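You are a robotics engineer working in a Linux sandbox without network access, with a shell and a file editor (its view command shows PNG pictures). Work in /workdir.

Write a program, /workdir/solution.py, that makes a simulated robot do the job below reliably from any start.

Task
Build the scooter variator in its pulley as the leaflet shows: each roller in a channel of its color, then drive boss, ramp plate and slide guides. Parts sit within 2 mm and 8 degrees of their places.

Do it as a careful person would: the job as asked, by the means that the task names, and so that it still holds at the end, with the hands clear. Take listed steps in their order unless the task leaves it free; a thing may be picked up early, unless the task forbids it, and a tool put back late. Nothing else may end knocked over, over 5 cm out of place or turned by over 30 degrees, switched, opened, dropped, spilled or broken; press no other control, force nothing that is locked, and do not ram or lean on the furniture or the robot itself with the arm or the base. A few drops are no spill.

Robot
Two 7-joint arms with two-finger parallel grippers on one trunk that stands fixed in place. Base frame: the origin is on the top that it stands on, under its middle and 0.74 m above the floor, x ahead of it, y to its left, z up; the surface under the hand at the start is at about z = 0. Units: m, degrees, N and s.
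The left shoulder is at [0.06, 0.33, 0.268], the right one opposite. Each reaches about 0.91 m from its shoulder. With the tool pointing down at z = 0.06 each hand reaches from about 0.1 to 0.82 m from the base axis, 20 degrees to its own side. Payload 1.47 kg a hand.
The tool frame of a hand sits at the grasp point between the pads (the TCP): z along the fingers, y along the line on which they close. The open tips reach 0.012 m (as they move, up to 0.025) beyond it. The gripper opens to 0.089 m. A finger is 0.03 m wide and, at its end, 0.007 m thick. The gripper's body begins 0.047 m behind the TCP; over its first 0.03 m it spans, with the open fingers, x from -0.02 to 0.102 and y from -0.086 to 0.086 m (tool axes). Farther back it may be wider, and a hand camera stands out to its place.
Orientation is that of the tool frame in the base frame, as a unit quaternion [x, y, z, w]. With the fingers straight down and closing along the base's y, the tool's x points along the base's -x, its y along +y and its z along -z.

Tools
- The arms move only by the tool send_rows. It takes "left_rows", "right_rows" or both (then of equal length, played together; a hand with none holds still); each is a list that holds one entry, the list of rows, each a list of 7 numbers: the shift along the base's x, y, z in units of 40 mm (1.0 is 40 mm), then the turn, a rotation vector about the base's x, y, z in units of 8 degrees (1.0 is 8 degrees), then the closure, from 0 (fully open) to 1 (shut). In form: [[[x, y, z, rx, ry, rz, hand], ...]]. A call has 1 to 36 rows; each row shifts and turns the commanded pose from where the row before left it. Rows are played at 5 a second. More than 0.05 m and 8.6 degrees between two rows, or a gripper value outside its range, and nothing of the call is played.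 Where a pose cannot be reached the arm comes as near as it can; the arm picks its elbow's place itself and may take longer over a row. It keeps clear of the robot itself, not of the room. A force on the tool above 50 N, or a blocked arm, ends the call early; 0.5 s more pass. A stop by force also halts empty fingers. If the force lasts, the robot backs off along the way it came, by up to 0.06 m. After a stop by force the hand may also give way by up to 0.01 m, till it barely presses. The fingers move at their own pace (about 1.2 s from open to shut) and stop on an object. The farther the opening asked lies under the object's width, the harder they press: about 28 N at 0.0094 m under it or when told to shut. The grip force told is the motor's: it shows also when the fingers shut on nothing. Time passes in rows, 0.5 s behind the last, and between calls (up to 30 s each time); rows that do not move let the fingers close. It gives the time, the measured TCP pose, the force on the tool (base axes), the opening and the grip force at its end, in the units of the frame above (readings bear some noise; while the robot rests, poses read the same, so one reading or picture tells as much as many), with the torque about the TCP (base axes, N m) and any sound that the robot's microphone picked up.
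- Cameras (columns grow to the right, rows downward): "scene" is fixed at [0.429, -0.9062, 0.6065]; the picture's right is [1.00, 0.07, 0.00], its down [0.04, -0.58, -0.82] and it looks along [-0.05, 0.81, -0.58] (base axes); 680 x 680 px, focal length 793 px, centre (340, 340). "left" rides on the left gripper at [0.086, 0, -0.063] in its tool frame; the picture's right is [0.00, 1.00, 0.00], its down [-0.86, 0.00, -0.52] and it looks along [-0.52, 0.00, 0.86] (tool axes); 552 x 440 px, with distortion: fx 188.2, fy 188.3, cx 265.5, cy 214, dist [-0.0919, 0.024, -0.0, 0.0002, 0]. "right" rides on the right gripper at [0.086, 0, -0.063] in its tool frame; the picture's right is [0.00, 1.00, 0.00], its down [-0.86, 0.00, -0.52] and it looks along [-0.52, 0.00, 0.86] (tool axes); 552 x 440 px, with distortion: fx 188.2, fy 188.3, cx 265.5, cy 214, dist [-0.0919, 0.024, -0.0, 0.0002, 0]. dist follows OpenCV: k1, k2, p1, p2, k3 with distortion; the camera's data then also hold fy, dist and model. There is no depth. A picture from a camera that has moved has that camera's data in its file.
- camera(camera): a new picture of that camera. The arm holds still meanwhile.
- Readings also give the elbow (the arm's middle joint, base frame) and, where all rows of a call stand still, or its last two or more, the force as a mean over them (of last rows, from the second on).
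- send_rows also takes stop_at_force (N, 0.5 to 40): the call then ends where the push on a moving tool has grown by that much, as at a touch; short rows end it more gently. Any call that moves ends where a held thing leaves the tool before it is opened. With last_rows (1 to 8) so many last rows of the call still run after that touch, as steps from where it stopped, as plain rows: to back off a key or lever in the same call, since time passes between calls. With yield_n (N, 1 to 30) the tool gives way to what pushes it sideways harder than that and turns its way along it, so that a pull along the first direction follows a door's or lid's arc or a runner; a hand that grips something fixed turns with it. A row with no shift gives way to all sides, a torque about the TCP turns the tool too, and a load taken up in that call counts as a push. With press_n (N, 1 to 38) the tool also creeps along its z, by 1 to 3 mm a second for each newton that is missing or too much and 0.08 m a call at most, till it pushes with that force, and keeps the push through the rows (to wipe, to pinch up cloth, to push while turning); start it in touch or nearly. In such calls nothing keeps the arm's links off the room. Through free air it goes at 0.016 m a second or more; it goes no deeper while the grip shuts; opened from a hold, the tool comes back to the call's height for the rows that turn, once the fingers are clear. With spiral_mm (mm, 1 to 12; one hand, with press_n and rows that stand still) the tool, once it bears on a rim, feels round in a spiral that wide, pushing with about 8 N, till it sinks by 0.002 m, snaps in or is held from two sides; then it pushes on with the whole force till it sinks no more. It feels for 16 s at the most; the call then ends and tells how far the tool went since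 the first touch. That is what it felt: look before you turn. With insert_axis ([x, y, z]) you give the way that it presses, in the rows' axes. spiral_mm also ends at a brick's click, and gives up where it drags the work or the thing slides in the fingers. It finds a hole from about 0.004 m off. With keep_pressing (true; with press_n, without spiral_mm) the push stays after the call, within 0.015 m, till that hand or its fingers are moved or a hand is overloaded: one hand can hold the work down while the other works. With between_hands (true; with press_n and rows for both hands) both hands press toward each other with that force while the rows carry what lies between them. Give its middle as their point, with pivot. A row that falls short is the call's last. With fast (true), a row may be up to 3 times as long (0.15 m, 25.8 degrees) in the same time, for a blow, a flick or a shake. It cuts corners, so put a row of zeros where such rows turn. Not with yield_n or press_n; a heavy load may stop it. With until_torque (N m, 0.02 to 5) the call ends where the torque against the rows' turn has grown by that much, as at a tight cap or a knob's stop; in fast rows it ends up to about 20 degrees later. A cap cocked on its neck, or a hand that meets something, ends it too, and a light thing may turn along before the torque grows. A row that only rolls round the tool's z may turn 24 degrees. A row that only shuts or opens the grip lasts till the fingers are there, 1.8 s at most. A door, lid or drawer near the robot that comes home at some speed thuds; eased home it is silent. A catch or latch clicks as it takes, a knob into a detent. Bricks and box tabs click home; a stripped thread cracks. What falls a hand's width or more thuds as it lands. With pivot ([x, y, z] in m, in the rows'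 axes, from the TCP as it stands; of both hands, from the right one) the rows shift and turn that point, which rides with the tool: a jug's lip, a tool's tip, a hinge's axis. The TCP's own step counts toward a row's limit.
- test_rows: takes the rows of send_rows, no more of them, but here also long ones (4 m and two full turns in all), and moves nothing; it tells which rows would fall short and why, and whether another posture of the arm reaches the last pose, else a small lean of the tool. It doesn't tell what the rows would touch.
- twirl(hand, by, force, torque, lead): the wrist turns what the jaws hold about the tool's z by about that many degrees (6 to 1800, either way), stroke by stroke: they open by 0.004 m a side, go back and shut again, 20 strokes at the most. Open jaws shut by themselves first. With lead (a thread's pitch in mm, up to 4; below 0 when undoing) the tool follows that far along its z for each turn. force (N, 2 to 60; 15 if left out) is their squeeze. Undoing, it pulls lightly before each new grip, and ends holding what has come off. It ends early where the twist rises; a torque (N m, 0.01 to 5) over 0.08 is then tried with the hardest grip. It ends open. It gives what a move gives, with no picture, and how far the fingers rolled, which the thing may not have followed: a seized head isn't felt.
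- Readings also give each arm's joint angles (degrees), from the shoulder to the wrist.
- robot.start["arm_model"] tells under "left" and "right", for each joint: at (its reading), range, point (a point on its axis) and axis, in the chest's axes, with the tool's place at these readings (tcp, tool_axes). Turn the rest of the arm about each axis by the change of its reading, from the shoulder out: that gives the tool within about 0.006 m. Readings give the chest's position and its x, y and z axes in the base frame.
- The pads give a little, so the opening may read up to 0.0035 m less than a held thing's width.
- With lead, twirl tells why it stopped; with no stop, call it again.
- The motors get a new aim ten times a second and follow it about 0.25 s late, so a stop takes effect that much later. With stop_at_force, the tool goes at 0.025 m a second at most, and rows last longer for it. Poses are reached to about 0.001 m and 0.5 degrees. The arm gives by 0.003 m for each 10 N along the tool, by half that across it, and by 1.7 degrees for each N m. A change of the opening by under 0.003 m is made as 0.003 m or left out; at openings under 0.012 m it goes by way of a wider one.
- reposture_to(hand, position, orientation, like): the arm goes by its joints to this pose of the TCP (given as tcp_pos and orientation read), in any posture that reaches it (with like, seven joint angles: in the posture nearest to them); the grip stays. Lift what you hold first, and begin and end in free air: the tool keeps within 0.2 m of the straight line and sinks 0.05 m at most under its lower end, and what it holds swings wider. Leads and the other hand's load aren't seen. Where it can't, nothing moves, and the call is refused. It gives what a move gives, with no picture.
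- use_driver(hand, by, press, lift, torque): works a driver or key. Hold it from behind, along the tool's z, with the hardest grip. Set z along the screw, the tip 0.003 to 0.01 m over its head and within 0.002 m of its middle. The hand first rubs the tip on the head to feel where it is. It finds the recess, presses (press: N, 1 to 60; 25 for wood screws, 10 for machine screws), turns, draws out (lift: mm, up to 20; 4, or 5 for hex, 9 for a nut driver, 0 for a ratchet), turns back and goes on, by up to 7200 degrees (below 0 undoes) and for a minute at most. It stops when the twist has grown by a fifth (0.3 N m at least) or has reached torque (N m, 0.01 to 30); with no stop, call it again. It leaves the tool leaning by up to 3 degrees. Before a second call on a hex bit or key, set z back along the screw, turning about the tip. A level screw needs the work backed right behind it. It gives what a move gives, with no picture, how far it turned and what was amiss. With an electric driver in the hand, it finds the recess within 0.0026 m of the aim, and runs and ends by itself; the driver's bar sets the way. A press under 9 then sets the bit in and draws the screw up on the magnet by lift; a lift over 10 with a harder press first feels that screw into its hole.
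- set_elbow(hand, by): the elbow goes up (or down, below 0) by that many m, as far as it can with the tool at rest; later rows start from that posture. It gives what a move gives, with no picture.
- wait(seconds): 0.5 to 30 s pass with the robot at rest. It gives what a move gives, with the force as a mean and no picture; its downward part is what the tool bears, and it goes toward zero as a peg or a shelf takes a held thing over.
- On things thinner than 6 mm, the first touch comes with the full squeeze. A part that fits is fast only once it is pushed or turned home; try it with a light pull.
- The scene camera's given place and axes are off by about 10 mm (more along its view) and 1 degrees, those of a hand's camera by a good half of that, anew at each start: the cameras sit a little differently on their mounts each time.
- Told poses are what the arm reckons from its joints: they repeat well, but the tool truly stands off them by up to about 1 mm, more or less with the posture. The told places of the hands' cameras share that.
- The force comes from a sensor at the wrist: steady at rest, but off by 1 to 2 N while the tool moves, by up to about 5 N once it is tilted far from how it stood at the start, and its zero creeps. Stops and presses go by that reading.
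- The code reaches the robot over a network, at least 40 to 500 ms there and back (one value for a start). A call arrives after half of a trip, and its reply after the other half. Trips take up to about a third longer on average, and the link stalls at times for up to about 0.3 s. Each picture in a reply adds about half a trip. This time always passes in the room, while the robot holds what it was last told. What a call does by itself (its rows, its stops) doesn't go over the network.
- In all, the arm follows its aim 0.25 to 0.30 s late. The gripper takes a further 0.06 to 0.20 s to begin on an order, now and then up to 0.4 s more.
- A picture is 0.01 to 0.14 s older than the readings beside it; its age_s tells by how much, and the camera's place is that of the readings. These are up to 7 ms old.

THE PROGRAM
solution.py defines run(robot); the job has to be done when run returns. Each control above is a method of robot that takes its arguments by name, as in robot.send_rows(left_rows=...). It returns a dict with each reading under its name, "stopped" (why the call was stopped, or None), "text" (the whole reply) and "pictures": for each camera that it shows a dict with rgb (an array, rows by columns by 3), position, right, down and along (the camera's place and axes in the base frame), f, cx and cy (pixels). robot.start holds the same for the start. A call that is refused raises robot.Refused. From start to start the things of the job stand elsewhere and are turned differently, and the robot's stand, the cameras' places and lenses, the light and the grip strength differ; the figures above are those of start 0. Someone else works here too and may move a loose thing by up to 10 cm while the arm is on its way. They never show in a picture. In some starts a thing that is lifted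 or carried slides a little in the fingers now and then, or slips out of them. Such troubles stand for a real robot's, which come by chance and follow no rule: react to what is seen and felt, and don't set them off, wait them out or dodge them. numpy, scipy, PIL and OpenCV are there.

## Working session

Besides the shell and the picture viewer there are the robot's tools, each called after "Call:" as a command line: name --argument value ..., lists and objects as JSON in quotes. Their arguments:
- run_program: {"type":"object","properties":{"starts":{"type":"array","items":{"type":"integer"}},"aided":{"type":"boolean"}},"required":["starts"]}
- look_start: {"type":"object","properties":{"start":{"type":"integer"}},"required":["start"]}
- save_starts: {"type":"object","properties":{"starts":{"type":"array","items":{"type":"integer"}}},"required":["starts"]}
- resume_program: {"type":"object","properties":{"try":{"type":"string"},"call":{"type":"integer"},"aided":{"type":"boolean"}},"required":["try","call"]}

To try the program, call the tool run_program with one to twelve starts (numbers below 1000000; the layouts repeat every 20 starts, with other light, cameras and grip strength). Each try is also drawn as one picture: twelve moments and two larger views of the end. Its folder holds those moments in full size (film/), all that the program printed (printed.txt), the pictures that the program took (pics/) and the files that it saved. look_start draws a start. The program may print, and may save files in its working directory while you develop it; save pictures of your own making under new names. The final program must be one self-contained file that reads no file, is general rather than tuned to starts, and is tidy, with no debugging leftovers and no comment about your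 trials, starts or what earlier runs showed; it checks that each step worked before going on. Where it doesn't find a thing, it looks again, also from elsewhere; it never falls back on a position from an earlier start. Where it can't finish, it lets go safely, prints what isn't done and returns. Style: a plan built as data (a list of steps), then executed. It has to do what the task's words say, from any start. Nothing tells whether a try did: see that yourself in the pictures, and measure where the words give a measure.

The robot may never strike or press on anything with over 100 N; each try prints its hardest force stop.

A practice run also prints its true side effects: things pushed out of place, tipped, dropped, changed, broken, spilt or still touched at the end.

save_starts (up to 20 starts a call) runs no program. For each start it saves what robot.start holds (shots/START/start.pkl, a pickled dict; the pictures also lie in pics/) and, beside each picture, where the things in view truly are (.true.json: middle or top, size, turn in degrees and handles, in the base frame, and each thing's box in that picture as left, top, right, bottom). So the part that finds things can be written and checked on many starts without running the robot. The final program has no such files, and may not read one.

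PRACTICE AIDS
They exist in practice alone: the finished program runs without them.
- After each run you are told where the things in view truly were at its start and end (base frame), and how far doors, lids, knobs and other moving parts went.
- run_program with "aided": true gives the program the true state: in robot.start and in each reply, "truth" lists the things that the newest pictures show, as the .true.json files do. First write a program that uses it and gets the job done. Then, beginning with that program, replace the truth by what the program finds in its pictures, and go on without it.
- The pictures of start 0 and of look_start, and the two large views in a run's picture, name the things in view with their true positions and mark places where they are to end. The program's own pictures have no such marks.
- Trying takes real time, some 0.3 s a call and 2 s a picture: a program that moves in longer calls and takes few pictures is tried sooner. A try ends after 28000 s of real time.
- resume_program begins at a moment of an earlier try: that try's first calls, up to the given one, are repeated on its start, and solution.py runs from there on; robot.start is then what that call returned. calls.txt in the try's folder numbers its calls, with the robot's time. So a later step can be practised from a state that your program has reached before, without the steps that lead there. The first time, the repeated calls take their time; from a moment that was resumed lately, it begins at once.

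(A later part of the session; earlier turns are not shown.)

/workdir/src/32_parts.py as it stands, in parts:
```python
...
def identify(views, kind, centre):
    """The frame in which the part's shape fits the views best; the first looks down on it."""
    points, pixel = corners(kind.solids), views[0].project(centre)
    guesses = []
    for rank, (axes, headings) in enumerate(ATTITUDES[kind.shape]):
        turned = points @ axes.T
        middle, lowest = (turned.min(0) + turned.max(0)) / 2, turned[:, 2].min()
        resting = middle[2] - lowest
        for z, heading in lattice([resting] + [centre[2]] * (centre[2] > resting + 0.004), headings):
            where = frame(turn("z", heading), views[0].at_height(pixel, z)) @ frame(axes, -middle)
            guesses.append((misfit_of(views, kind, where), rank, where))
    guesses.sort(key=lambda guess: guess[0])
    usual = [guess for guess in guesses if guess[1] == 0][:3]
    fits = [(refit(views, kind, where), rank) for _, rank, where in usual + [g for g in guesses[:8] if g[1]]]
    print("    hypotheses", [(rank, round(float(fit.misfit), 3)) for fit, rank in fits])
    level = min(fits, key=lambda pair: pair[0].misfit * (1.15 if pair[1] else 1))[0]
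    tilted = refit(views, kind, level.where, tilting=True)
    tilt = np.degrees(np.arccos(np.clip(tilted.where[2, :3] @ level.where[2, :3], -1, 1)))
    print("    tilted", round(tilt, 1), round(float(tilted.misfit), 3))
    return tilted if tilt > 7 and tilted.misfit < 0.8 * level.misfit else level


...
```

```bash
cd /workdir; cat src/60_job.py; cat dev/debug.py dev/build.sh dev/res.sh dev/ld.py dev/sh.py
```

```text
# ---------------------------------------------------------------- the job

@dataclass(frozen=True)
class Step:
    kind: Kind
    angle: float = 0.0      # where its seat lies round the pulley

    def __str__(self):
        return self.kind.name + (f" at {self.angle:.0f} degrees" if self.kind not in (BOSS, PLATE) else "")


PLAN = [*(Step(RED, angle) for angle in CHANNELS["red"]),
        *(Step(YELLOW, angle) for angle in CHANNELS["yellow"]),
        Step(BOSS),
        Step(PLATE),
        *(Step(GUIDE, angle) for angle in FINS)]

CELL = 0.01
CELLS = lattice(np.arange(0, 0.85, CELL), span(0.85, CELL), [0]).reshape(85, -1, 3)


class Workshop:
    def __init__(self, robot):
        self.robot = robot
        self.hands = [Hand(robot, side) for side in HANDS]
        self.hand = self.room = self.pulley = None
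        self.parts, self.done = [], []
        self.bare = np.zeros(CELLS.shape[:2], bool)

    @property
    def covered(self):
        return Step(PLATE) in self.done

    # ------------------------------------------------------------ getting about

    def posts(self, but=None):
        return [(*self.pulley[:2], 0.061, 0.066), (*self.pulley[:2], 0.082, 0.022),
                *(part.post for part in self.parts if part is not but and part.doubt < 1.5)]

    def gaps(self, poses, balls, posts=()):
        return (self.room.gap(ball_centres(poses, balls), posts) - balls[:, 3]).min(-1)

    def ease(self, hand, poses):
        """How well the poses suit the arm: below 0 not at all, 1 at best."""
        return np.minimum(hand.slack(poses), self.gaps(poses, HAND_BALLS) / 0.015)

    def way(self, hand, start, goal, gate=None):
        balls = hand.balls()
        for way in hand.ways(start, goal, gate):
            poses = np.vstack([way[0], in_steps(way, 0.02, 10)])
            if all(spare.min() >= min(0.0, spare[0]) for spare in (self.gaps(poses, balls), hand.slack(poses))):
                return way

    def travel(self, hand, options, gate=None):
        """Goes to the first pose of the first option whose poses are all in reach; returns its index."""
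        asked = 0
        for index, poses in enumerate(options[:60]):
            for through in dict.fromkeys((gate and tuple(gate), None)):
                way = self.way(hand, hand.pose, poses[0], through and (np.array(through[:2]), through[2]))
                if way is not None and asked < 12:
                    asked += 1
                    if hand.reaches([*way, *poses[1:]]):
                        stopped = hand.move(*way)
                        if stopped:
                            raise Failed(f"the {hand.side} hand was stopped on its way: {stopped}")
                        return index
        raise NoWay(f"the {hand.side} hand finds no way")

    def visit(self, hand, poses, merit=0.0):
        """Goes to the one of these poses that is best to reach."""
        ease = self.ease(hand, poses)
        merit = merit + ease - abs(hand.roll(poses) - hand.roll(hand.pose)) / 300
        self.travel(hand, [[poses[i]] for i in np.argsort(-merit) if ease[i] > 0])

    def park(self, hand):
        outward = np.sign(hand.shoulder[1])
        out, radius, roll = lattice(np.arange(-40, 91, 10), [0.24, 0.3], [-90, 0, 90]).T
        places = hand.shoulder * [1, 1, 0] + polar(radius, outward * out, 0.46)
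        self.visit(hand, np.column_stack([places, outward * out + 180 + roll, 0 * roll]), out / 30 - radius * 3)

    def take_over(self, hand):
        """Makes this the working hand, with the other out of its way."""
        if hand is not self.hand:
            self.park(next(other for other in self.hands if other is not hand))
            self.hand = hand
        if not hand.calibrated:
            self.calibrate(hand)

    # ------------------------------------------------------------ looking

    def note(self, view):
        """Remembers the bare mat and the loose parts that the view shows."""
        mat = view.sample(np.where(view.clear, view.looks["mat"], np.nan), CELLS)
        steep = norm((CELLS - view.position)[..., :2]) < 1.3 * view.position[2]
        self.bare = np.where(steep & np.isfinite(mat), mat > 0.5, self.bare)
        for part in (part for kind in KINDS for part in blobs(view, kind)):
            hidden = self.room.leaflet_gap(np.linspace(view.position, part.position, 30)).min() < 0
            taken = min(norm(part.position[:2] - post[:2]) - post[2] for post in [*ROBOT_POSTS, self.posts()[1]]) < 0
            if hidden or taken or self.room.wall_gap(part.position) < 0.1:
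                continue
            known = [other for other in self.parts if other.kind is part.kind
                     and norm((other.position - part.position)[:2]) < part.kind.radius + 0.012]
            if not known:
                self.parts.append(part)
            elif part.doubt < known[0].doubt + 0.05 and known[0].where is None:
                known[0].position, known[0].doubt = part.position, part.doubt

    def look_round(self):
        views = [hand.view_in(self.robot.start) for hand in self.hands]
        leaflet, fit = find_leaflet(views)
        self.room = Room(leaflet)
        for view in views:
            self.room.note_mat(view)
        spot, fit = spot_pulley(views, lattice(np.arange(0.1, 0.7, 0.006), span(0.6, 0.006), [0]))
        self.pulley = np.r_[spot, 0.0]
        for view in views:
            self.note(view)

    def calibrate(self, hand):
        """Looks at the pulley from several sides, to learn how the camera sits on the hand."""
        views, spots = [], []
        centre, yaws = self.pulley, np.arange(0, 120, 3)
        for k, roll in enumerate(np.linspace(100, -100, 5) * (1 if hand.roll(hand.pose) > 0 else -1)):
            radius, aside, twist = lattice([0.04, 0.02], np.arange(-180, 180, 30), [-30, 0, 30]).T
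            places = polar(radius, 144 * k + aside, (0.115, 0.145)[k % 2]) + [*centre[:2], 0]
            poses = np.column_stack([places, bearing(places - hand.shoulder) + 180 + roll + twist, 0 * twist])
            self.visit(hand, poses, 30 * radius - abs(aside) / 200 - abs(twist) / 100)
            view = hand.look()
            spot, fit = match_marks(view, centre, 0.024, yaws, self.covered)
            if fit > 0.4:
                views.append(view)
                spots.append(spot)
                centre, yaws = spots[0], spots[0][2] + span(6, 3)
        if len(views) < 3:
            raise Failed("the pulley's marks are not seen")
        spot, mount, agreeing = fit_pulley(views, spots, hand.mount, self.covered)
        print("calibrated", hand.side, spot.round(4), mount.round(4), agreeing)
        if any(other.calibrated for other in self.hands):
            spot[2] = self.pulley[2] + wrap(spot[2] - self.pulley[2], 120)
        self.pulley, hand.mount, hand.calibrated = spot, mount, True
        for view in views:
            self.note(view)

    def see_pulley(self, view):
        spot, fit = match_marks(view, self.pulley, 0.002, self.pulley[2] + span(6, 3), self.covered)
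        spot, _, agreeing = fit_pulley([view], [spot], rim_only=self.covered)
        print("  pulley", ((spot - self.pulley) * [1000, 1000, 1, 1000]).round(2), round(fit, 2), agreeing)
        if agreeing >= 15:
            self.pulley = spot

    def look_down_on(self, hand, point, height=0.1):
        yaw, ahead, z = lattice(np.arange(0, 360, 20), [0.08, 0.055, 0.03], [height, height + 0.06]).T
        poses = np.column_stack([polar(ahead, yaw, z) + [*point[:2], 0], yaw, 0 * yaw])
        self.visit(hand, poses, 30 * ahead - 15 * z)
        return hand.look()

    def search(self, kind):
        """Takes pictures from high up, from one place after another, till such a part shows."""
        hand = self.hand
        for aside, yaw in itertools.product((0, 0.2), (0, 120, 240)):
            places = np.column_stack([self.pulley[:2] + lattice(span(0.2, 0.1), span(0.2, 0.1)), np.full(25, 0.28)])
            poses = np.column_stack([places, np.full(25, yaw), np.zeros(25)])
            wanted = self.pulley[:2] + polar(aside, yaw + 90)[:2]
            try:
                self.visit(hand, poses, -5 * norm(places[:, :2] - wanted))
            except NoWay:
                continue
            view = hand.look()
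            self.room.note_mat(view)
            self.note(view)
            if any(part.kind is kind for part in self.parts):
                return
        raise Failed(f"no {kind.name} is seen")

    def examine(self, hand, part):
        """Looks at a part from close by, from above and from the side; returns the views."""
        kind, points = part.kind, []
        views = [self.look_down_on(hand, part.position)]
        while len(points) < 2:
            near = [seen.position for seen in blobs(views[-1], kind) if norm(seen.position - part.position) < 0.03]
            if not near:
                self.parts.remove(part)
                self.note(views[-1])
                raise Failed(f"the {kind.name} is not where it was seen")
            part.position = min(near, key=lambda position: norm(position - part.position))
            points.append(part.position)
            if len(points) == 1:
                yaw, back, z = lattice(hand.pose[3] + span(160, 20), [0.0, 0.02], [0.1, 0.15]).T
                poses = np.column_stack([polar(-back, yaw, z) + part.position * [1, 1, 0], yaw, 0 * yaw])
                self.visit(hand, poses, -15 * z)
                views.append(hand.look())
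        centre, miss = crossing(views, points)
        fit = identify(views, kind, centre)
        print("  examined", (centre * 1000).round(1), round(miss * 1000, 1), (fit.where[:3, 3] * 1000).round(1),
              bearing(fit.where[:3, 0]).round(1), "up", fit.where[2, :3].round(2), round(fit.misfit, 3))
        part.where, part.doubt = fit.where, 0.0
        part.position = carry(fit.where, corners(kind.solids)).mean(0)
        part.clutter = clutter_round(views, kind, fit.where)
        self.note(views[0])
        return views

    # ------------------------------------------------------------ planning

    def seats(self, step):
        seat = SEATS[step.kind.shape]
        return [pulley_frame(self.pulley) @ frame(turn("z", step.angle)) @ frame(axes, seat.origin) for axes in seat.turns]

    def endings(self, hand, step, load, start):
        """For each way of seating the load: the hand's pose and its merit, nan if out of reach."""
        poses = np.array([load.pose_for(seat) for seat in self.seats(step)])
        poses[:, 2] += FINGER_HALF_WIDTH * np.sin(np.radians(abs(poses[:, 4])))
        ease = self.ease(hand, poses)
        merit = ease - abs(poses[:, 4]) / 15 - abs(hand.roll(poses) - hand.roll(start)) / 600
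        return poses, np.where(ease > 0, merit, np.nan)

    def grasps(self, hand, step, part, direct):
        """The hand's grasps of a part with their merits, the best first.

        Direct ones lead straight to the seat; the others set it down better first."""
        kind = part.kind
        usual = frame(ATTITUDES[kind.shape][0][0], part.position * [1, 1, kind.shape == "roller"])
        where = usual if part.where is None else part.where
        if direct and tilt_of(kind, where[2, 2]) > (15 if kind.shape == "roller" else 3):
            return []
        found = []
        for pinch, spare in itertools.product(PINCHES[kind.shape][:1 if direct else None], (0.014, 0.007)):
            poses, cover = pinch_poses(kind, pinch, where, direct)
            balls = hand_balls(pinch.width + spare)
            ease, gaps = self.ease(hand, poses), self.gaps(poses, balls, self.posts(but=part))
            cramped = np.minimum(self.gaps(poses, balls, part.clutter), gaps).clip(None, 0.002) - 0.002
            merit = ease + 2 * np.sqrt(cover) + 250 * cramped + 30 * spare - abs(poses[:, 4]) / (25 if direct else 80)
            if not direct:
                x, _, z = (where[:3, 2] @ tool_axes(poses)).T
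                leans = np.radians(np.linspace(LEANS[0], LEANS[-1], 19))[:, None]
                merit -= tilt_of(kind, np.sin(leans) * x - np.cos(leans) * z).min(0) / 15 + 3
            for i in np.flatnonzero((ease > 0) & (gaps > 0)):
                ending = self.endings(hand, step, load_of(kind, tool_frame(poses[i]), where), poses[i])[1] if direct else [0]
                if np.isfinite(ending).any():
                    found.append((merit[i] + np.nanmax(ending), Grasp(poses[i], pinch.width, pinch.width + spare, cover[i])))
        return sorted(found, key=lambda option: -option[0])

    def choose(self, step, parts):
        """The part to take next, the hand for it, and whether it can go straight to its seat."""
        choices = []
        for direct in (True, False):
            for part, hand in itertools.product(parts, self.hands):
                grasps = self.grasps(hand, step, part, direct)
                if grasps:
                    merit = grasps[0][0] + 0.7 * (hand is self.hand) - 2 * part.doubt
                    choices.append((merit - 4 * part.refused.count((hand.side, direct)), part, hand, direct))
        print("  choices", [(round(m, 1), p.position[:2].round(2).tolist(), h.side, d) for m, p, h, d in sorted(choices, key=lambda c: -c[0])[:3]])
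        return max(choices, key=lambda choice: choice[0])[1:] if choices else None

    # ------------------------------------------------------------ handling

    def pick(self, hand, step, part, views, direct):
        kind = part.kind
        grasps = [grasp for _, grasp in self.grasps(hand, step, part, direct)]
        grasp = grasps[self.travel(hand, [[hand.aloft(grasp.pose), grasp.pose] for grasp in grasps])]
        hand.set_opening(grasp.opening)
        hand.move(hand.aloft(grasp.pose, part.position[2] * 2 + 0.012), step=0.02, rest=2)
        view = hand.look()
        fit = refit([views[0], view], kind, part.where)
        print("  again", ((fit.where - part.where)[:3, 3] * 1000).round(1), bearing(fit.where[:3, 0]).round(1), round(fit.misfit, 3),
              "grasp", grasp.pose[3:].round(), grasp.width, grasp.opening, round(grasp.cover, 2))
        pose = pose_of(fit.where @ np.linalg.inv(part.where) @ tool_frame(grasp.pose))
        hand.move(raised(pose, hand.pose[2] - pose[2] - 0.005), step=0.015, rest=2)
        if hand.feel_to(raised(pose, 0.004), 5) or hand.move(pose, step=0.002, rest=2):
            raise Failed(f"the fingers met something beside the {kind.name}")
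        hand.set_opening(0.0)
        print("  gripped", hand.opening, ((hand.pose - pose)[:3] * 1000).round(1), hand.force)
        self.parts.remove(part)
        if abs(hand.opening - grasp.width) > 0.004:
            raise Failed(f"the fingers missed the {kind.name}")
        hand.load = load_of(kind, hand.tool, fit.where)
        if hand.move(hand.aloft(hand.pose)):
            raise Failed(f"the {kind.name} was not lifted")

    def set_down(self, hand, step):
        """Puts the load on a free place of the mat, as upright as the hand can turn it."""
        load = hand.load
        free = CELL * cv2.distanceTransform(self.bare.astype(np.uint8), cv2.DIST_L2, 5)[::3, ::3]
        places = CELLS[::3, ::3][free > load.kind.radius + 0.03]
        places = places[self.room.gap(places + 0.005 * UP, self.posts()) > 0.004]
        fitter = max(self.hands, key=lambda other: other.slack(np.r_[self.seats(step)[0][:2, 3], 0.08, other.facing(self.pulley), 0]))
        handy = np.minimum(*(abs(norm(places[:, :2] - fitter.shoulder[:2]) - 0.42).clip(0.15) - 0.15,) * 2)
        cost = 3 * norm(places[:, :2] - hand.pose[:2]) + 30 * handy + 10 * (0.16 - norm(places[:, :2] - self.pulley[:2])).clip(0)
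        order = np.argsort(cost)[:25]
        index, yaw, lean = lattice(order, np.arange(0, 360, 30), np.arange(-42, 55, 6)).T
        poses = np.column_stack([places[index.astype(int)], yaw, lean])
        axes, balls = tool_axes(poses), hand_balls(hand.opening + 0.012)
        part_low = (load.points @ axes[:, 2].T).min(0)
        hand_low = (balls[:, :3] @ axes[:, 2].T - balls[:, 3:]).min(0)
        poses[:, :3] -= axes @ load.points.mean(0) * [1, 1, 0] + np.minimum(part_low, hand_low)[:, None] * UP
        ease = np.minimum(self.ease(hand, poses), self.gaps(raised(poses, 0.016), balls, self.posts()) / 0.015)
        merit = ease - cost[index.astype(int)] - tilt_of(load.kind, axes[:, 2] @ load.where[:3, 2]) / 10 \
            - 200 * (part_low - hand_low).clip(0) - abs(lean) / 100 - abs(hand.roll(poses) - hand.roll(hand.pose)) / 400
        poses = [poses[i] for i in np.argsort(-merit) if ease[i] > 0]
        pose = poses[self.travel(hand, [[hand.aloft(pose), pose] for pose in poses[:60]])]
        hand.move(raised(pose, 0.014))
        touched = hand.feel_to(raised(pose, -0.004), 4)
        print("  set down", pose.round(3), touched, ((hand.pose - pose)[:3] * 1000).round(1))
        self.parts.append(Part(load.kind, carry(hand.tool, load.points).mean(0), 0.0))
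        self.let_go(hand, 0.012)

    def let_go(self, hand, spare):
        hand.set_opening(hand.opening + spare)
        hand.load = None
        hand.move(hand.aloft(hand.pose), step=0.012)
        hand.set_opening(FULL_OPENING)

    def bring(self, hand, step):
        """Carries the load over its seat; returns which of the seat's turns it is to take."""
        poses, merit = self.endings(hand, step, hand.load, hand.pose)
        order = [i for i in np.argsort(-merit) if np.isfinite(merit[i])]
        gate = None if step.kind in (BOSS, PLATE) else (*self.pulley[:2], 0.11)
        return order[self.travel(hand, [[hand.aloft(poses[i]), poses[i]] for i in order], gate)]

    def seat(self, hand, step):
        seat, turned = SEATS[step.kind.shape], self.bring(hand, step)
        self.see_pulley(hand.look())
        pose = self.endings(hand, step, hand.load, hand.pose)[0][turned]
        hand.home_in(raised(pose, seat.entry))
        print("  over seat", ((hand.pose - pose)[:3] * 1000).round(1), pose[3:].round())
        touched = hand.feel_to(raised(pose, 0 if step.kind.shape == "roller" else -0.006), seat.force)
        print("  down", touched, ((hand.pose - pose)[:3] * 1000).round(1), hand.force)
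        if step.kind.shape != "roller":
            for force in (6, 20):
                hand.send(hand.still(6), press_n=force)
                print("  pressed", force, ((hand.pose - pose)[:3] * 1000).round(1), hand.force)
            hand.look()
        self.let_go(hand, 0.0032 if step.kind.shape == "roller" else 0.008)
        self.done.append(step)
        self.see_pulley(self.look_down_on(hand, self.pulley, 0.11))

    def attempt(self, step):
        choice = None
        for _ in range(2):
            choice = choice or self.choose(step, [part for part in self.parts if part.kind is step.kind])
            if not choice:
                self.parts = [part for part in self.parts if part.kind is not step.kind]
                self.search(step.kind)
        if not choice:
            raise Failed(f"no {step.kind.name} is in reach")
        part, hand, direct = choice
        self.take_over(hand)
        views = self.examine(hand, part)
        choice = self.choose(step, [part])
        if choice and choice[1] is hand:
            direct = choice[2]
            part.refused.append((hand.side, direct))
            self.pick(hand, step, part, views, direct)
            (self.seat if direct else self.set_down)(hand, step)


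def run(robot):
    shop = Workshop(robot)
    shop.look_round()
    shop.take_over(min(shop.hands, key=lambda hand: norm(hand.shoulder[:2] - shop.pulley[:2])))
    work(shop)


def work(shop):
    for step in PLAN:
        for attempt in range(8):
            if step in shop.done:
                break
            print(step)
            try:
                shop.attempt(step)
            except Failed as trouble:
                print("  !!", trouble)
                hand = shop.hand
                if hand.load is not None and hand.opening > 0.008:
                    shop.set_down(hand, step)
                elif hand.closure > 0:
                    hand.load = None
                    hand.move(hand.aloft(hand.pose))
                    hand.set_opening(FULL_OPENING)
                    shop.note(hand.look())
        else:
            return


# ======== development hooks ========
import pickle, traceback, inspect, base64, time as _time
np.set_printoptions(suppress=True, linewidth=200)
_LOG, _SHOP, _STATES, _CALLS = [], [], {}, [0]
class _Robot:
    def __init__(s, r): s._r = r; s.start = r.start
    def __getattr__(s, n):
        f = getattr(s._r, n)
        def g(**k):
            _CALLS[0] += 1; d = f(**k)
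            if d.get('stopped'): print('    [call %d stop] %s' % (_CALLS[0], d['stopped'][:200]))
            if 'sound' in d['text'].lower() or 'click' in d['text'].lower(): print('    [sound]', [l for l in d['text'].split('\n') if 'sound' in l.lower() or 'click' in l.lower()])
            return d
        return g
def _logged_look(self):
    reply = self.robot.camera(camera=self.side)
    v = self.view_in(reply)
    _LOG.append(dict(tag=inspect.stack()[1].function, side=self.side, pic=v.picture, tool=self.tool, w=self.opening, mount=self.mount.copy(),
                     load=None if self.load is None else (self.load.kind.name, self.load.where.copy()), truth=reply.get('truth'),
                     pulley=None if _SHOP[0].pulley is None else _SHOP[0].pulley.copy(), call=_CALLS[0], done=len(_SHOP[0].done)))
    print('    [pic %d %s]' % (len(_LOG) - 1, _LOG[-1]['tag']))
    return v
Hand.look = _logged_look
_init = Workshop.__init__
def _shop_init(self, robot):
    _SHOP.append(self); _init(self, robot)
Workshop.__init__ = _shop_init
def _reaches(self, poses):
    rows = self.rows(np.array(poses))
    t = self.robot.test_rows(**{f"{self.side}_rows": [rows]})["text"]
    ok = "every row is in reach" in t.lower()
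    if not ok: print('    [unreach]', np.round(poses[-1], 3), len(rows), t[:230])
    return ok
Hand.reaches = _reaches
_attempt = Workshop.attempt
def _saving_attempt(s, step):
    for h in s.hands[:1]: h.send(h.still(1))
    _STATES[_CALLS[0]] = dict(pulley=s.pulley.copy(), done=[PLAN.index(d) for d in s.done], room=dict(s.room.__dict__), bare=np.packbits(s.bare),
        parts=[(KINDS.index(p.kind), p.position, p.doubt) for p in s.parts], hand=s.hands.index(s.hand),
        hands=[(h.mount, h.calibrated, h.closure) for h in s.hands])
    print('    [state at call %d, cpu %.0f]' % (_CALLS[0], _time.process_time()))
    return _attempt(s, step)
Workshop.attempt = _saving_attempt
def _restore(robot, blob):
    d = pickle.loads(base64.b64decode(blob)); s = Workshop(robot)
    s.pulley = d['pulley']; s.done = [PLAN[i] for i in d['done']]; s.room = Room(np.zeros(3)); s.room.__dict__.update(d['room'])
    s.bare = np.unpackbits(d['bare'])[:s.bare.size].reshape(s.bare.shape) > 0
    s.parts = [Part(KINDS[k], p, u) for k, p, u in d['parts']]; s.hand = s.hands[d['hand']]
    for h, (m, c, cl) in zip(s.hands, d['hands']): h.mount, h.calibrated, h.closure = m, c, cl
    return s
_run = run
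def run(robot):
    try:
        _run(_Robot(robot))
    except Exception:
        print(traceback.format_exc())
    finally:
        pickle.dump(_LOG, open('log.pkl', 'wb')); pickle.dump(_STATES, open('states.pkl', 'wb'))
#!/bin/bash
cd /workdir
if [ "$1" = final ]; then cat src/*.py > solution.py; else cat src/*.py dev/debug.py $1 > solution.py; fi
python3 -c "import ast;ast.parse(open('solution.py').read())" && wc -l solution.py
#!/bin/bash
# res.sh RUN CALL [extra.py]
cd /workdir
python3 - "$@" <<'P' > /tmp/res.py
import sys,pickle,glob,base64
run,call=int(sys.argv[1]),int(sys.argv[2])
d=pickle.load(open(glob.glob(f'/workdir/runs/{run:03d}_*/states.pkl')[0],'rb'))[call]
print('_BLOB=%r'%base64.b64encode(pickle.dumps(d)))
print('def _run(robot):\n    _CALLS[0]=%d\n    work(_restore(robot,_BLOB))'%call)
if len(sys.argv)>3: print(open(sys.argv[3]).read())
P
dev/build.sh /tmp/res.py
import glob,pickle,json,sys,time
import numpy as np
np.set_printoptions(suppress=True,linewidth=200)
exec(compile(''.join(open(f).read() for f in sorted(glob.glob('/workdir/src/*.py'))),'solution_src','exec'))
sys.path.insert(0,'/workdir/dev')
from vw import *
def truth(i):
    th={}
    for cam in ('scene','left','right'):
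        for t in json.load(open(f'/workdir/shots/{i}/pics/000_{cam}.true.json'))['things']: th.setdefault((t['name'],tuple(t['centre'])),t)
    return list(th.values())
def start(i): return pickle.load(open(f'/workdir/shots/{i}/start.pkl','rb'))
def mk(l): return View(l['pic'],l['mount'],l['tool'],l['w'])
def zoom(v,centre,h,z,gamma=.6):
    c=v.project(np.array(centre)); lo=np.round(c).astype(int)-h
    im=cv2.copyMakeBorder(v.picture['rgb'],200,200,200,200,0)[lo[1]+200:lo[1]+200+2*h,lo[0]+200:lo[0]+200+2*h]
    im=(255*(cv2.resize(im,None,fx=z,fy=z,interpolation=cv2.INTER_CUBIC)/255.)**gamma).astype(np.uint8)
    def line(pts,col=(0,255,255),closed=True):
        cv2.polylines(im,[np.int32(((v.project(np.array(pts))-lo+.5)*z-.5)*16)],closed,col,1,cv2.LINE_AA,4)
    return im,line
def outline(v,shape,where,h=25,z=8,gamma=.55,draw=True):
    im,line=zoom(v,carry(where,corners(shape)).mean(0),h,z,gamma)
    if draw:
        for s in shape: line(carry(where,s.upper)); line(carry(where,s.lower),(255,0,255))
    return im
import sys; sys.path.insert(0,'/workdir/dev')
from vw import *
run=sys.argv[1]; L=load(run); idx=[int(a) for a in sys.argv[2].split(',')]
h=int(sys.argv[3]) if len(sys.argv)>3 else 110; cy=int(sys.argv[4]) if len(sys.argv)>4 else 240
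ims=[]
for i in idx:
    im=crop(L[i]['pic']['rgb'],L[i]['pic']['cx'],cy,h,1,0.7); im=cv2.resize(im,(500,500),interpolation=cv2.INTER_CUBIC)
    cv2.putText(im,f"{i} {L[i]['tag']}",(5,20),0,0.7,(255,0,255),2); ims.append(im)
mont(ims,3)
```

```bash
cd /workdir; sed -i 's/\[centre\[2\]\] \* (centre\[2\] > resting + 0.004)/[centre[2]] * int(centre[2] > resting + 0.004)/' src/32_parts.py; dev/build.sh; cat dev/vw.py
```

```text
1442 solution.py
import pickle,sys,cv2,numpy as np
def load(run,name='log.pkl'):
    import glob
    return pickle.load(open(glob.glob(f'/workdir/runs/{int(run):03d}_*/{name}')[0],'rb'))
def mont(ims,n,path='/tmp/a.png'):
    ims=list(ims)
    while len(ims)%n: ims.append(np.zeros_like(ims[0]))
    cv2.imwrite(path,np.vstack([np.hstack(ims[i:i+n]) for i in range(0,len(ims),n)])[:,:,::-1])
def crop(im,cx,cy,h,z,gamma=1):
    c=cv2.getRectSubPix(im,(2*h,2*h),(cx,cy))
    c=cv2.resize(c,None,fx=z,fy=z,interpolation=cv2.INTER_CUBIC)
    return (255*(c/255.)**gamma).astype(np.uint8)
```

View /workdir/start0/pics/000_scene.png

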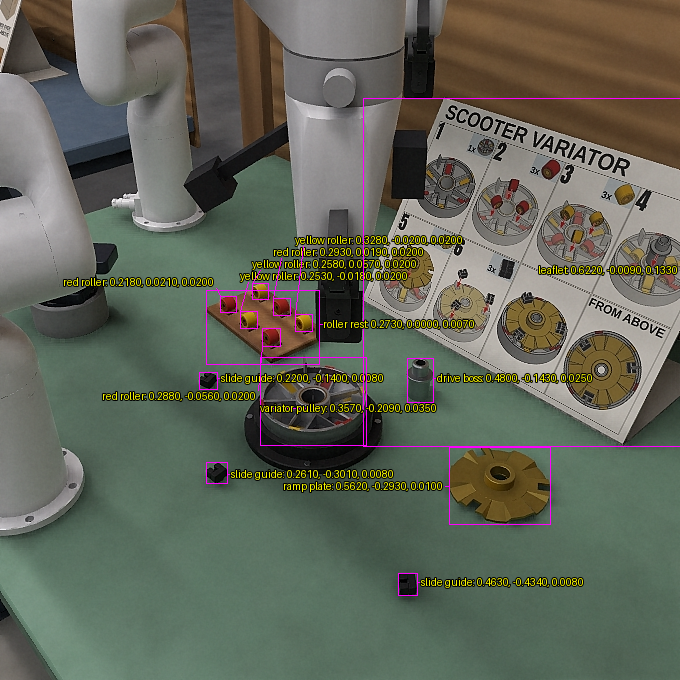

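Call:
run_program --starts '[10]' --aided true

```text
start 10: the program ran to its end; ended at 535 s after 363 calls; force stops 0; side effects: none; picture: runs/015_start10/film.png
truly, at the start (base frame, m): red roller middle [0.316, 0.417, 0.02], turned -106.0 degrees; yellow roller middle [0.302, 0.367, 0.02], turned -106.0 degrees; red roller middle [0.287, 0.317, 0.02], turned -106.0 degrees; yellow roller middle [0.368, 0.402, 0.02], turned -106.0 degrees; red roller middle [0.354, 0.352, 0.02], turned -106.0 degrees; yellow roller middle [0.339, 0.302, 0.02], turned -106.0 degrees; drive boss middle [0.421, 0.181, 0.025], turned 178.0 degrees; ramp plate middle [0.385, -0.177, 0.01], turned 11.0 degrees; slide guide middle [0.398, 0.046, 0.008], turned -16.0 degrees; slide guide middle [0.162, -0.129, 0.008], turned -151.0 degrees; slide guide middle [0.313, 0.028, 0.008], turned -66.0 degrees; roller rest middle [0.328, 0.359, 0.007], turned -106.0 degrees; variator pulley middle [0.305, 0.15, 0.035], turned -90.0 degrees; leaflet middle [0.617, 0.094, 0.133], turned -89.0 degrees
truly, at the end (base frame, m): drive boss middle [0.305, 0.149, 0.041], turned 177.0 degrees; ramp plate middle [0.305, 0.15, 0.055], turned 27.0 degrees; slide guide middle [0.329, 0.188, 0.059], turned 59.0 degrees; slide guide middle [0.327, 0.109, 0.059], turned -60.0 degrees; slide guide middle [0.261, 0.15, 0.061], turned 178.0 degrees; variator pulley middle [0.305, 0.149, 0.035], turned -91.0 degrees; roller rest middle [0.328, 0.359, 0.007], turned -106.0 degrees; leaflet middle [0.617, 0.094, 0.133], turned -89.0 degrees
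l 298, cpu 31]
  choices [(np.float64(3.7), [0.31, 0.03], 'left', True), (np.float64(3.3), [0.31, 0.03], 'right', True), (np.float64(3.0), [0.16, -0.13], 'left', True)]
    [pic 53 look_down_on]
    [pic 54 examine]
    hypotheses [(0, 0.104), (0, 0.107), (0, 0.177), (1, 0.151), (1, 0.194), (1, 0.152), (5, 0.253)]
    tilted 3.7 0.104
  examined [315.3  26.8   8. ] 0.4 [314.8  27.3  -1. ] -66.1 up [0. 0. 1.] 0.104
  choices [(np.float64(3.9), [0.32, 0.03], 'left', True), (np.float64(3.8), [0.32, 0.03], 'right', True), (np.float64(1.0), [0.32, 0.03], 'left', False)]
    [pic 55 pick]
  again [-0.1  0.  -0.4] -66.3 0.096 grasp [114.   0.] 0.017 0.031 0.67
  gripped 0.0167 [ 1.1 -0.   0.3] [ 0.2 -0.7  0.5]
    [pic 56 seat]
  pulley [ 0.06 -0.49  0.05  0.26] 0.6 26.0
  over seat [-0.3 -0.2 12.8] [-2.  0.]
    [call 321 stop] stopped in row 7 (left hand): the force on the tool changed by as much as was asked; the commanded pose now lies on the row's line, as far along as the tool got
  down True [ 0.7 -0.5 -0.2] [ 0.3 -0.9  2.4]
  pressed 6 [ 0.6 -0.5 -0.6] [ 0.2 -1.   5.5]
  pressed 20 [ 0.9 -0.8 -1.3] [-4.4  3.6 19.9]
    [pic 57 seat]
    [pic 58 look_down_on]
  pulley [-0.48 -0.27  0.92 -0.18] 0.83 50.0
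slide guide at 270 degrees
    [state at call 331, cpu 35]
  choices [(np.float64(3.0), [0.16, -0.13], 'left', True), (np.float64(1.7), [0.16, -0.13], 'right', True), (np.float64(1.4), [0.32, 0.28], 'left', True)]
    [pic 59 look_down_on]
    [pic 60 examine]
    hypotheses [(0, 0.085), (0, 0.085), (0, 0.137), (1, 0.115), (1, 0.116), (5, 0.215), (1, 0.175)]
    tilted 1.2 0.084
  examined [ 163.5 -129.9    7.4] 0.2 [ 162.6 -129.4   -0.9] -150.7 up [0. 0. 1.] 0.085
  choices [(np.float64(4.7), [0.16, -0.13], 'left', True), (np.float64(3.3), [0.16, -0.13], 'right', True), (np.float64(1.0), [0.16, -0.13], 'left', False)]
    [pic 61 pick]
  again [-0.  -0.  -0.6] -150.3 0.088 grasp [29.  0.] 0.017 0.031 0.67
  gripped 0.0167 [0.4 0.5 0.1] [ 0.3 -0.7  0.9]
    [pic 62 seat]
  pulley [ 0.19  0.82 -0.06  0.3 ] 0.39 29.0
  over seat [-0.3  0.4 13.5] [119.   0.]
    [call 354 stop] stopped in row 7 (left hand): the force on the tool changed by as much as was asked; the commanded pose now lies on the row's line, as far along as the tool got
  down True [-0.1 -0.1 -1.5] [-1.5  0.6  3.6]
  pressed 6 [ 0.1 -0.5 -1.9] [-0.1  1.7  5.4]
  pressed 20 [ 0.4 -0.7 -2.5] [-7.   4.3 20.3]
    [pic 63 seat]
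    [pic 64 look_down_on]
  pulley [ 0.26 -0.6   0.3  -0.11] 0.69 40.0
```

```bash
cd /workdir; cut -c1-200 runs/015_start10/printed.txt | grep -v "\[pic\|state at"; python3 dev/sh.py 15 39,40,45,46,52,58,62,63,64 90 215
```

```text
calibrated left [ 0.3061  0.1495 29.9673  0.    ] [-0.0005  0.0009  0.0056 -0.2599  0.4627 -0.2318] 107.4
red roller at 0 degrees
  choices [(np.float64(3.8), [0.35, 0.35], 'left', True), (np.float64(3.5), [0.31, 0.42], 'left', True), (np.float64(3.3), [0.29, 0.32], 'left', True)]
    hypotheses [(0, 0.035), (0, 0.034), (0, 0.035), (1, 0.226), (1, 0.242)]
    tilted 0.7 0.035
  examined [354.8 351.2  21. ] 0.1 [354.9 351.5  20.6] 74.0 up [ 0. -1.  0.] 0.034
  choices [(np.float64(4.3), [0.35, 0.35], 'left', True), (np.float64(2.9), [0.35, 0.35], 'right', True), (np.float64(1.0), [0.35, 0.35], 'left', False)]
  again [-0.1  0.1 -1.6] 73.7 0.032 grasp [254.   0.] 0.015 0.028999999999999998 0.39
  gripped 0.015 [0.6 0.6 0.2] [ 0.2 -0.5  0.1]
  pulley [-0.36  0.19 -0.09 -0.13] 0.48 64.0
  over seat [-0.  -0.4  8.4] [-150.    0.]
  down False [ 0.1  0.  -0.2] [0.1 0.  0.3]
  pulley [ 0.79  0.37  1.25 -0.28] 0.92 126.0
red roller at 120 degrees
  choices [(np.float64(4.0), [0.31, 0.42], 'left', True), (np.float64(3.6), [0.29, 0.32], 'left', True), (np.float64(3.1), [0.29, 0.32], 'right', True)]
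    hypotheses [(0, 0.037), (0, 0.037), (0, 0.037), (1, 0.257), (1, 0.265)]
    tilted 1.1 0.037
  examined [318.  417.8  21.3] 0.4 [317.3 417.3  20. ] 74.5 up [ 0. -1.  0.] 0.037
  choices [(np.float64(4.3), [0.32, 0.42], 'left', True), (np.float64(2.4), [0.32, 0.42], 'right', True), (np.float64(1.0), [0.32, 0.42], 'left', False)]
  again [ 0.   0.  -0.2] 74.4 0.022 grasp [255.   0.] 0.015 0.028999999999999998 0.39
  gripped 0.015 [-0.   0.2 -0.1] [ 0.1 -0.4  0.3]
  pulley [-0.34 -0.16 -0.02 -0.01] 0.97 119.0
  over seat [ 0.2 -0.4  7.9] [151.  -0.]
  down False [ 0.  -0.2  0. ] [ 0.2 -0.3 -0.1]
  pulley [-0.15 -0.23  1.37 -0.18] 0.91 121.0
red roller at 240 degrees
  choices [(np.float64(3.5), [0.29, 0.32], 'left', True), (np.float64(3.0), [0.29, 0.32], 'right', True), (np.float64(0.4), [0.29, 0.32], 'left', False)]
    hypotheses [(0, 0.033), (0, 0.033), (0, 0.033), (1, 0.234), (1, 0.248)]
    tilted 0.4 0.034
  examined [289.  317.8  21.9] 0.3 [288.4 317.3  19.6] 74.6 up [ 0. -1.  0.] 0.033
  choices [(np.float64(3.8), [0.29, 0.32], 'left', True), (np.float64(3.4), [0.29, 0.32], 'right', True), (np.float64(0.7), [0.29, 0.32], 'left', False)]
  again [ 0.2 -0.  -0.6] 74.4 0.023 grasp [75.  0.] 0.015 0.028999999999999998 0.39
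  gripped 0.0153 [-0.1  0.  -0.4] [ 0.3 -0.4  0.2]
  pulley [-0.2   0.51 -0.02  0.03] 0.42 61.0
  over seat [-0.7 -0.3  8. ] [92.  0.]
  down False [-0.2  0.4 -0.1] [ 0.5 -0.7  0.4]
  pulley [ 0.37 -1.59  2.98  0.  ] 0.89 116.0
yellow roller at 60 degrees
  choices [(np.float64(4.0), [0.37, 0.4], 'left', True), (np.float64(4.0), [0.34, 0.3], 'left', True), (np.float64(3.9), [0.3, 0.36], 'left', True)]
    hypotheses [(0, 0.075), (0, 0.076), (0, 0.077), (1, 0.286), (1, 0.283)]
    tilted 1.5 0.076
  examined [368.8 401.   20.8] 1.2 [369.9 401.7  17.3] 73.2 up [ 0. -1.  0.] 0.075
  choices [(np.float64(4.2), [0.37, 0.4], 'left', True), (np.float64(2.0), [0.37, 0.4], 'right', True), (np.float64(1.0), [0.37, 0.4], 'left', False)]
  again [-0.2 -0.   1.6] 74.8 0.052 grasp [253.   0.] 0.015 0.028999999999999998 0.39
  gripped 0.015 [ 0.1 -0.2  0.2] [ 0.1 -0.3  0.5]
  pulley [ 0.06  0.17  0.02 -0.08] 0.91 115.0
  over seat [-0.8  0.   7.8] [95. -0.]
    [call 131 stop] stopped in row 3 (left hand): the force on the tool changed by as much as was asked; the commanded pose now lies on the row's line, as far along as the tool got
  down True [-0.2 -0.4  3.5] [ 0.2 -0.5 -0.1]
  pulley [-0.1   0.52 -2.04  0.23] 0.92 111.0
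yellow roller at 180 degrees
  choices [(np.float64(3.9), [0.34, 0.3], 'left', True), (np.float64(3.8), [0.3, 0.37], 'left', True), (np.float64(3.0), [0.34, 0.3], 'right', True)]
    hypotheses [(0, 0.083), (0, 0.082), (0, 0.083), (1, 0.269), (1, 0.281)]
    tilted 5.0 0.08
  examined [340.2 301.4  19.4] 0.5 [340.9 301.7  18.4] 73.5 up [ 0. -1.  0.] 0.082
  choices [(np.float64(4.4), [0.34, 0.3], 'left', True), (np.float64(3.3), [0.34, 0.3], 'right', True), (np.float64(1.0), [0.34, 0.3], 'left', False)]
  again [-0.2  0.1  0.3] 74.2 0.038 grasp [253.   0.] 0.015 0.028999999999999998 0.39
  gripped 0.015 [ 0.3  0.4 -0.1] [ 0.6 -0.5  0.5]
  pulley [ 0.21  0.44 -0.    0.01] 0.96 115.0
  over seat [0.2 0.6 7.7] [-147.    0.]
    [call 162 stop] stopped in row 3 (left hand): the force on the tool changed by as much as was asked; the commanded pose now lies on the row's line, as far along as the tool got
  down True [-0.5 -0.2  0.8] [ 0.5 -0.3  0.2]
  pulley [-0.05  0.16 -0.9   0.08] 0.92 106.0
yellow roller at 300 degrees
  choices [(np.float64(3.9), [0.3, 0.37], 'left', True), (np.float64(1.7), [0.3, 0.37], 'right', True), (np.float64(0.5), [0.3, 0.37], 'left', False)]
    hypotheses [(0, 0.067), (0, 0.068), (0, 0.066), (1, 0.207), (1, 0.21)]
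    tilted 0.5 0.068
  examined [303.3 367.9  20.8] 0.2 [303.4 367.6  19.7] 75.4 up [ 0. -1.  0.] 0.066
  choices [(np.float64(4.2), [0.3, 0.37], 'left', True), (np.float64(2.9), [0.3, 0.37], 'right', True), (np.float64(0.9), [0.3, 0.37], 'left', False)]
  again [-0.1  0.1  0.2] 75.6 0.06 grasp [255.   0.] 0.015 0.028999999999999998 0.39
  gripped 0.0153 [ 0.3 -0.5 -0.1] [ 0.6 -0.7  0.3]
  pulley [-0.33 -0.03 -0.16  0.37] 0.41 52.0
  over seat [0.2 1.  7.5] [152.   0.]
  down False [ 0.1 -0.1  0.3] [ 0.4 -0.3  0.5]
  pulley [ 0.42 -0.5  -1.31 -0.65] 0.91 100.0
drive boss
  choices [(np.float64(3.9), [0.42, 0.17], 'left', True), (np.float64(3.5), [-0.01, 0.22], 'right', True), (np.float64(3.2), [0.42, 0.17], 'right', True)]
    hypotheses [(0, 0.164), (0, 0.167), (1, 0.632), (1, 0.64), (1, 0.662), (1, 0.617), (1, 0.608), (1, 0.623)]
    tilted 0.3 0.163
  examined [423.4 180.6  35.5] 0.3 [422.4 181.    0. ] 0.0 up [0. 0. 1.] 0.164
  choices [(np.float64(5.1), [0.42, 0.18], 'left', True), (np.float64(4.4), [0.42, 0.18], 'right', True), (np.float64(1.0), [0.42, 0.18], 'left', False)]
  again [ 0.   0.  -0.3] 0.0 0.119 grasp [150.   0.] 0.02 0.034 1.0
  gripped 0.0201 [ 0.3 -0.5  0.2] [ 0.3 -0.4  0.4]
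  pulley [-0.53  0.1  -0.06 -0.21] 0.6 80.0
  over seat [-0.2 -0.1 33.5] [151.   0.]
    [call 222 stop] stopped in row 14 (left hand): the force on the tool changed by as much as was asked; the commanded pose now lies on the row's line, as far along as the tool got
  down True [ 0.5 -0.   0.3] [-0.3  0.4  0.9]
  pressed 6 [ 0.4 -0.   0.2] [-0.9  0.   5. ]
  pressed 20 [ 1.5 -0.4 -1.7] [-5.   6.1 22. ]
  pulley [ 0.49 -0.13  0.04  0.46] 0.91 100.0
ramp plate
  choices [(np.float64(3.9), [0.38, -0.18], 'left', True), (np.float64(3.3), [0.38, -0.18], 'right', True), (np.float64(-0.1), [0.38, -0.18], 'left', False)]
    hypotheses [(0, 0.08), (0, 0.081), (0, 0.082)]
    tilted 1.0 0.077
  examined [ 393.1 -183.7    5.6] 0.3 [ 386.4 -178.2   -1.7] 41.3 up [0. 0. 1.] 0.08
  choices [(np.float64(4.9), [0.39, -0.18], 'left', True), (np.float64(4.2), [0.39, -0.18], 'right', True), (np.float64(0.8), [0.39, -0.18], 'left', False)]
  again [ 0.  0. -0.] 41.4 0.131 grasp [30.  0.] 0.032 0.046 0.83
  gripped 0.0296 [-0.3 -0.4 -0.2] [-0.1  0.1  1. ]
  pulley [-0.28  0.09  0.1   0.01] 0.58 44.0
  over seat [ 0.3  0.7 16.4] [50.  0.]
    [call 255 stop] stopped in row 8 (left hand): the force on the tool changed by as much as was asked; the commanded pose now lies on the row's line, as far along as the tool got
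  down True [ 0.4 -0.3 -1.9] [ 0.1 -0.1 -2.1]
  pressed 6 [ 0.6 -0.4 -2. ] [-1.6  1.4  3.2]
  pressed 20 [ 0.8 -0.4 -2.3] [-5.1  8.3 18.7]
  pulley [-0.01 -0.87 -0.33 -0.14] 0.72 43.0
slide guide at 30 degrees
  choices [(np.float64(4.3), [0.4, 0.04], 'left', True), (np.float64(4.2), [0.31, 0.03], 'left', True), (np.float64(3.6), [0.4, 0.04], 'right', True)]
    hypotheses [(0, 0.088), (0, 0.088), (0, 0.171), (1, 0.14), (5, 0.263), (1, 0.177), (5, 0.257), (1, 0.141)]
    tilted 2.3 0.089
  examined [401.   45.7   5.8] 0.4 [399.5  45.9  -1.4] -15.0 up [0. 0. 1.] 0.088
  choices [(np.float64(4.6), [0.4, 0.05], 'left', True), (np.float64(4.0), [0.4, 0.05], 'right', True), (np.float64(1.0), [0.4, 0.05], 'left', False)]
  again [-0.1  0.1 -0.4] -15.5 0.129 grasp [165.   0.] 0.017 0.031 0.67
  gripped 0.0173 [-0.1 -0.  -0.4] [ 0.6 -0.3  0.4]
  pulley [-0.07  0.01 -0.03  0.34] 0.65 26.0
  over seat [-0.1  0.7 13.4] [-119.    0.]
    [call 288 stop] stopped in row 7 (left hand): the force on the tool changed by as much as was asked; the commanded pose now lies on the row's line, as far along as the tool got
  down True [ 0.5 -0.7 -0.8] [ 1.  -0.3  2.7]
  pressed 6 [ 0.4 -0.7 -1.2] [-0.1 -0.2  5.8]
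  pressed 20 [ 1.3 -0.3 -2.1] [-3.3  3.4 19.7]
  pulley [ 0.29  0.99 -2.57 -0.37] 0.79 50.0
slide guide at 150 degrees
  choices [(np.float64(3.7), [0.31, 0.03], 'left', True), (np.float64(3.3), [0.31, 0.03], 'right', True), (np.float64(3.0), [0.16, -0.13], 'left', True)]
    hypotheses [(0, 0.104), (0, 0.107), (0, 0.177), (1, 0.151), (1, 0.194), (1, 0.152), (5, 0.253)]
    tilted 3.7 0.104
  examined [315.3  26.8   8. ] 0.4 [314.8  27.3  -1. ] -66.1 up [0. 0. 1.] 0.104
  choices [(np.float64(3.9), [0.32, 0.03], 'left', True), (np.float64(3.8), [0.32, 0.03], 'right', True), (np.float64(1.0), [0.32, 0.03], 'left', False)]
  again [-0.1  0.  -0.4] -66.3 0.096 grasp [114.   0.] 0.017 0.031 0.67
  gripped 0.0167 [ 1.1 -0.   0.3] [ 0.2 -0.7  0.5]
  pulley [ 0.06 -0.49  0.05  0.26] 0.6 26.0
  over seat [-0.3 -0.2 12.8] [-2.  0.]
    [call 321 stop] stopped in row 7 (left hand): the force on the tool changed by as much as was asked; the commanded pose now lies on the row's line, as far along as the tool got
  down True [ 0.7 -0.5 -0.2] [ 0.3 -0.9  2.4]
  pressed 6 [ 0.6 -0.5 -0.6] [ 0.2 -1.   5.5]
  pressed 20 [ 0.9 -0.8 -1.3] [-4.4  3.6 19.9]
  pulley [-0.48 -0.27  0.92 -0.18] 0.83 50.0
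slide guide at 270 degrees
  choices [(np.float64(3.0), [0.16, -0.13], 'left', True), (np.float64(1.7), [0.16, -0.13], 'right', True), (np.float64(1.4), [0.32, 0.28], 'left', True)]
    hypotheses [(0, 0.085), (0, 0.085), (0, 0.137), (1, 0.115), (1, 0.116), (5, 0.215), (1, 0.175)]
    tilted 1.2 0.084
  examined [ 163.5 -129.9    7.4] 0.2 [ 162.6 -129.4   -0.9] -150.7 up [0. 0. 1.] 0.085
  choices [(np.float64(4.7), [0.16, -0.13], 'left', True), (np.float64(3.3), [0.16, -0.13], 'right', True), (np.float64(1.0), [0.16, -0.13], 'left', False)]
  again [-0.  -0.  -0.6] -150.3 0.088 grasp [29.  0.] 0.017 0.031 0.67
  gripped 0.0167 [0.4 0.5 0.1] [ 0.3 -0.7  0.9]
  pulley [ 0.19  0.82 -0.06  0.3 ] 0.39 29.0
  over seat [-0.3  0.4 13.5] [119.   0.]
    [call 354 stop] stopped in row 7 (left hand): the force on the tool changed by as much as was asked; the commanded pose now lies on the row's line, as far along as the tool got
  down True [-0.1 -0.1 -1.5] [-1.5  0.6  3.6]
  pressed 6 [ 0.1 -0.5 -1.9] [-0.1  1.7  5.4]
  pressed 20 [ 0.4 -0.7 -2.5] [-7.   4.3 20.3]
  pulley [ 0.26 -0.6   0.3  -0.11] 0.69 40.0
```

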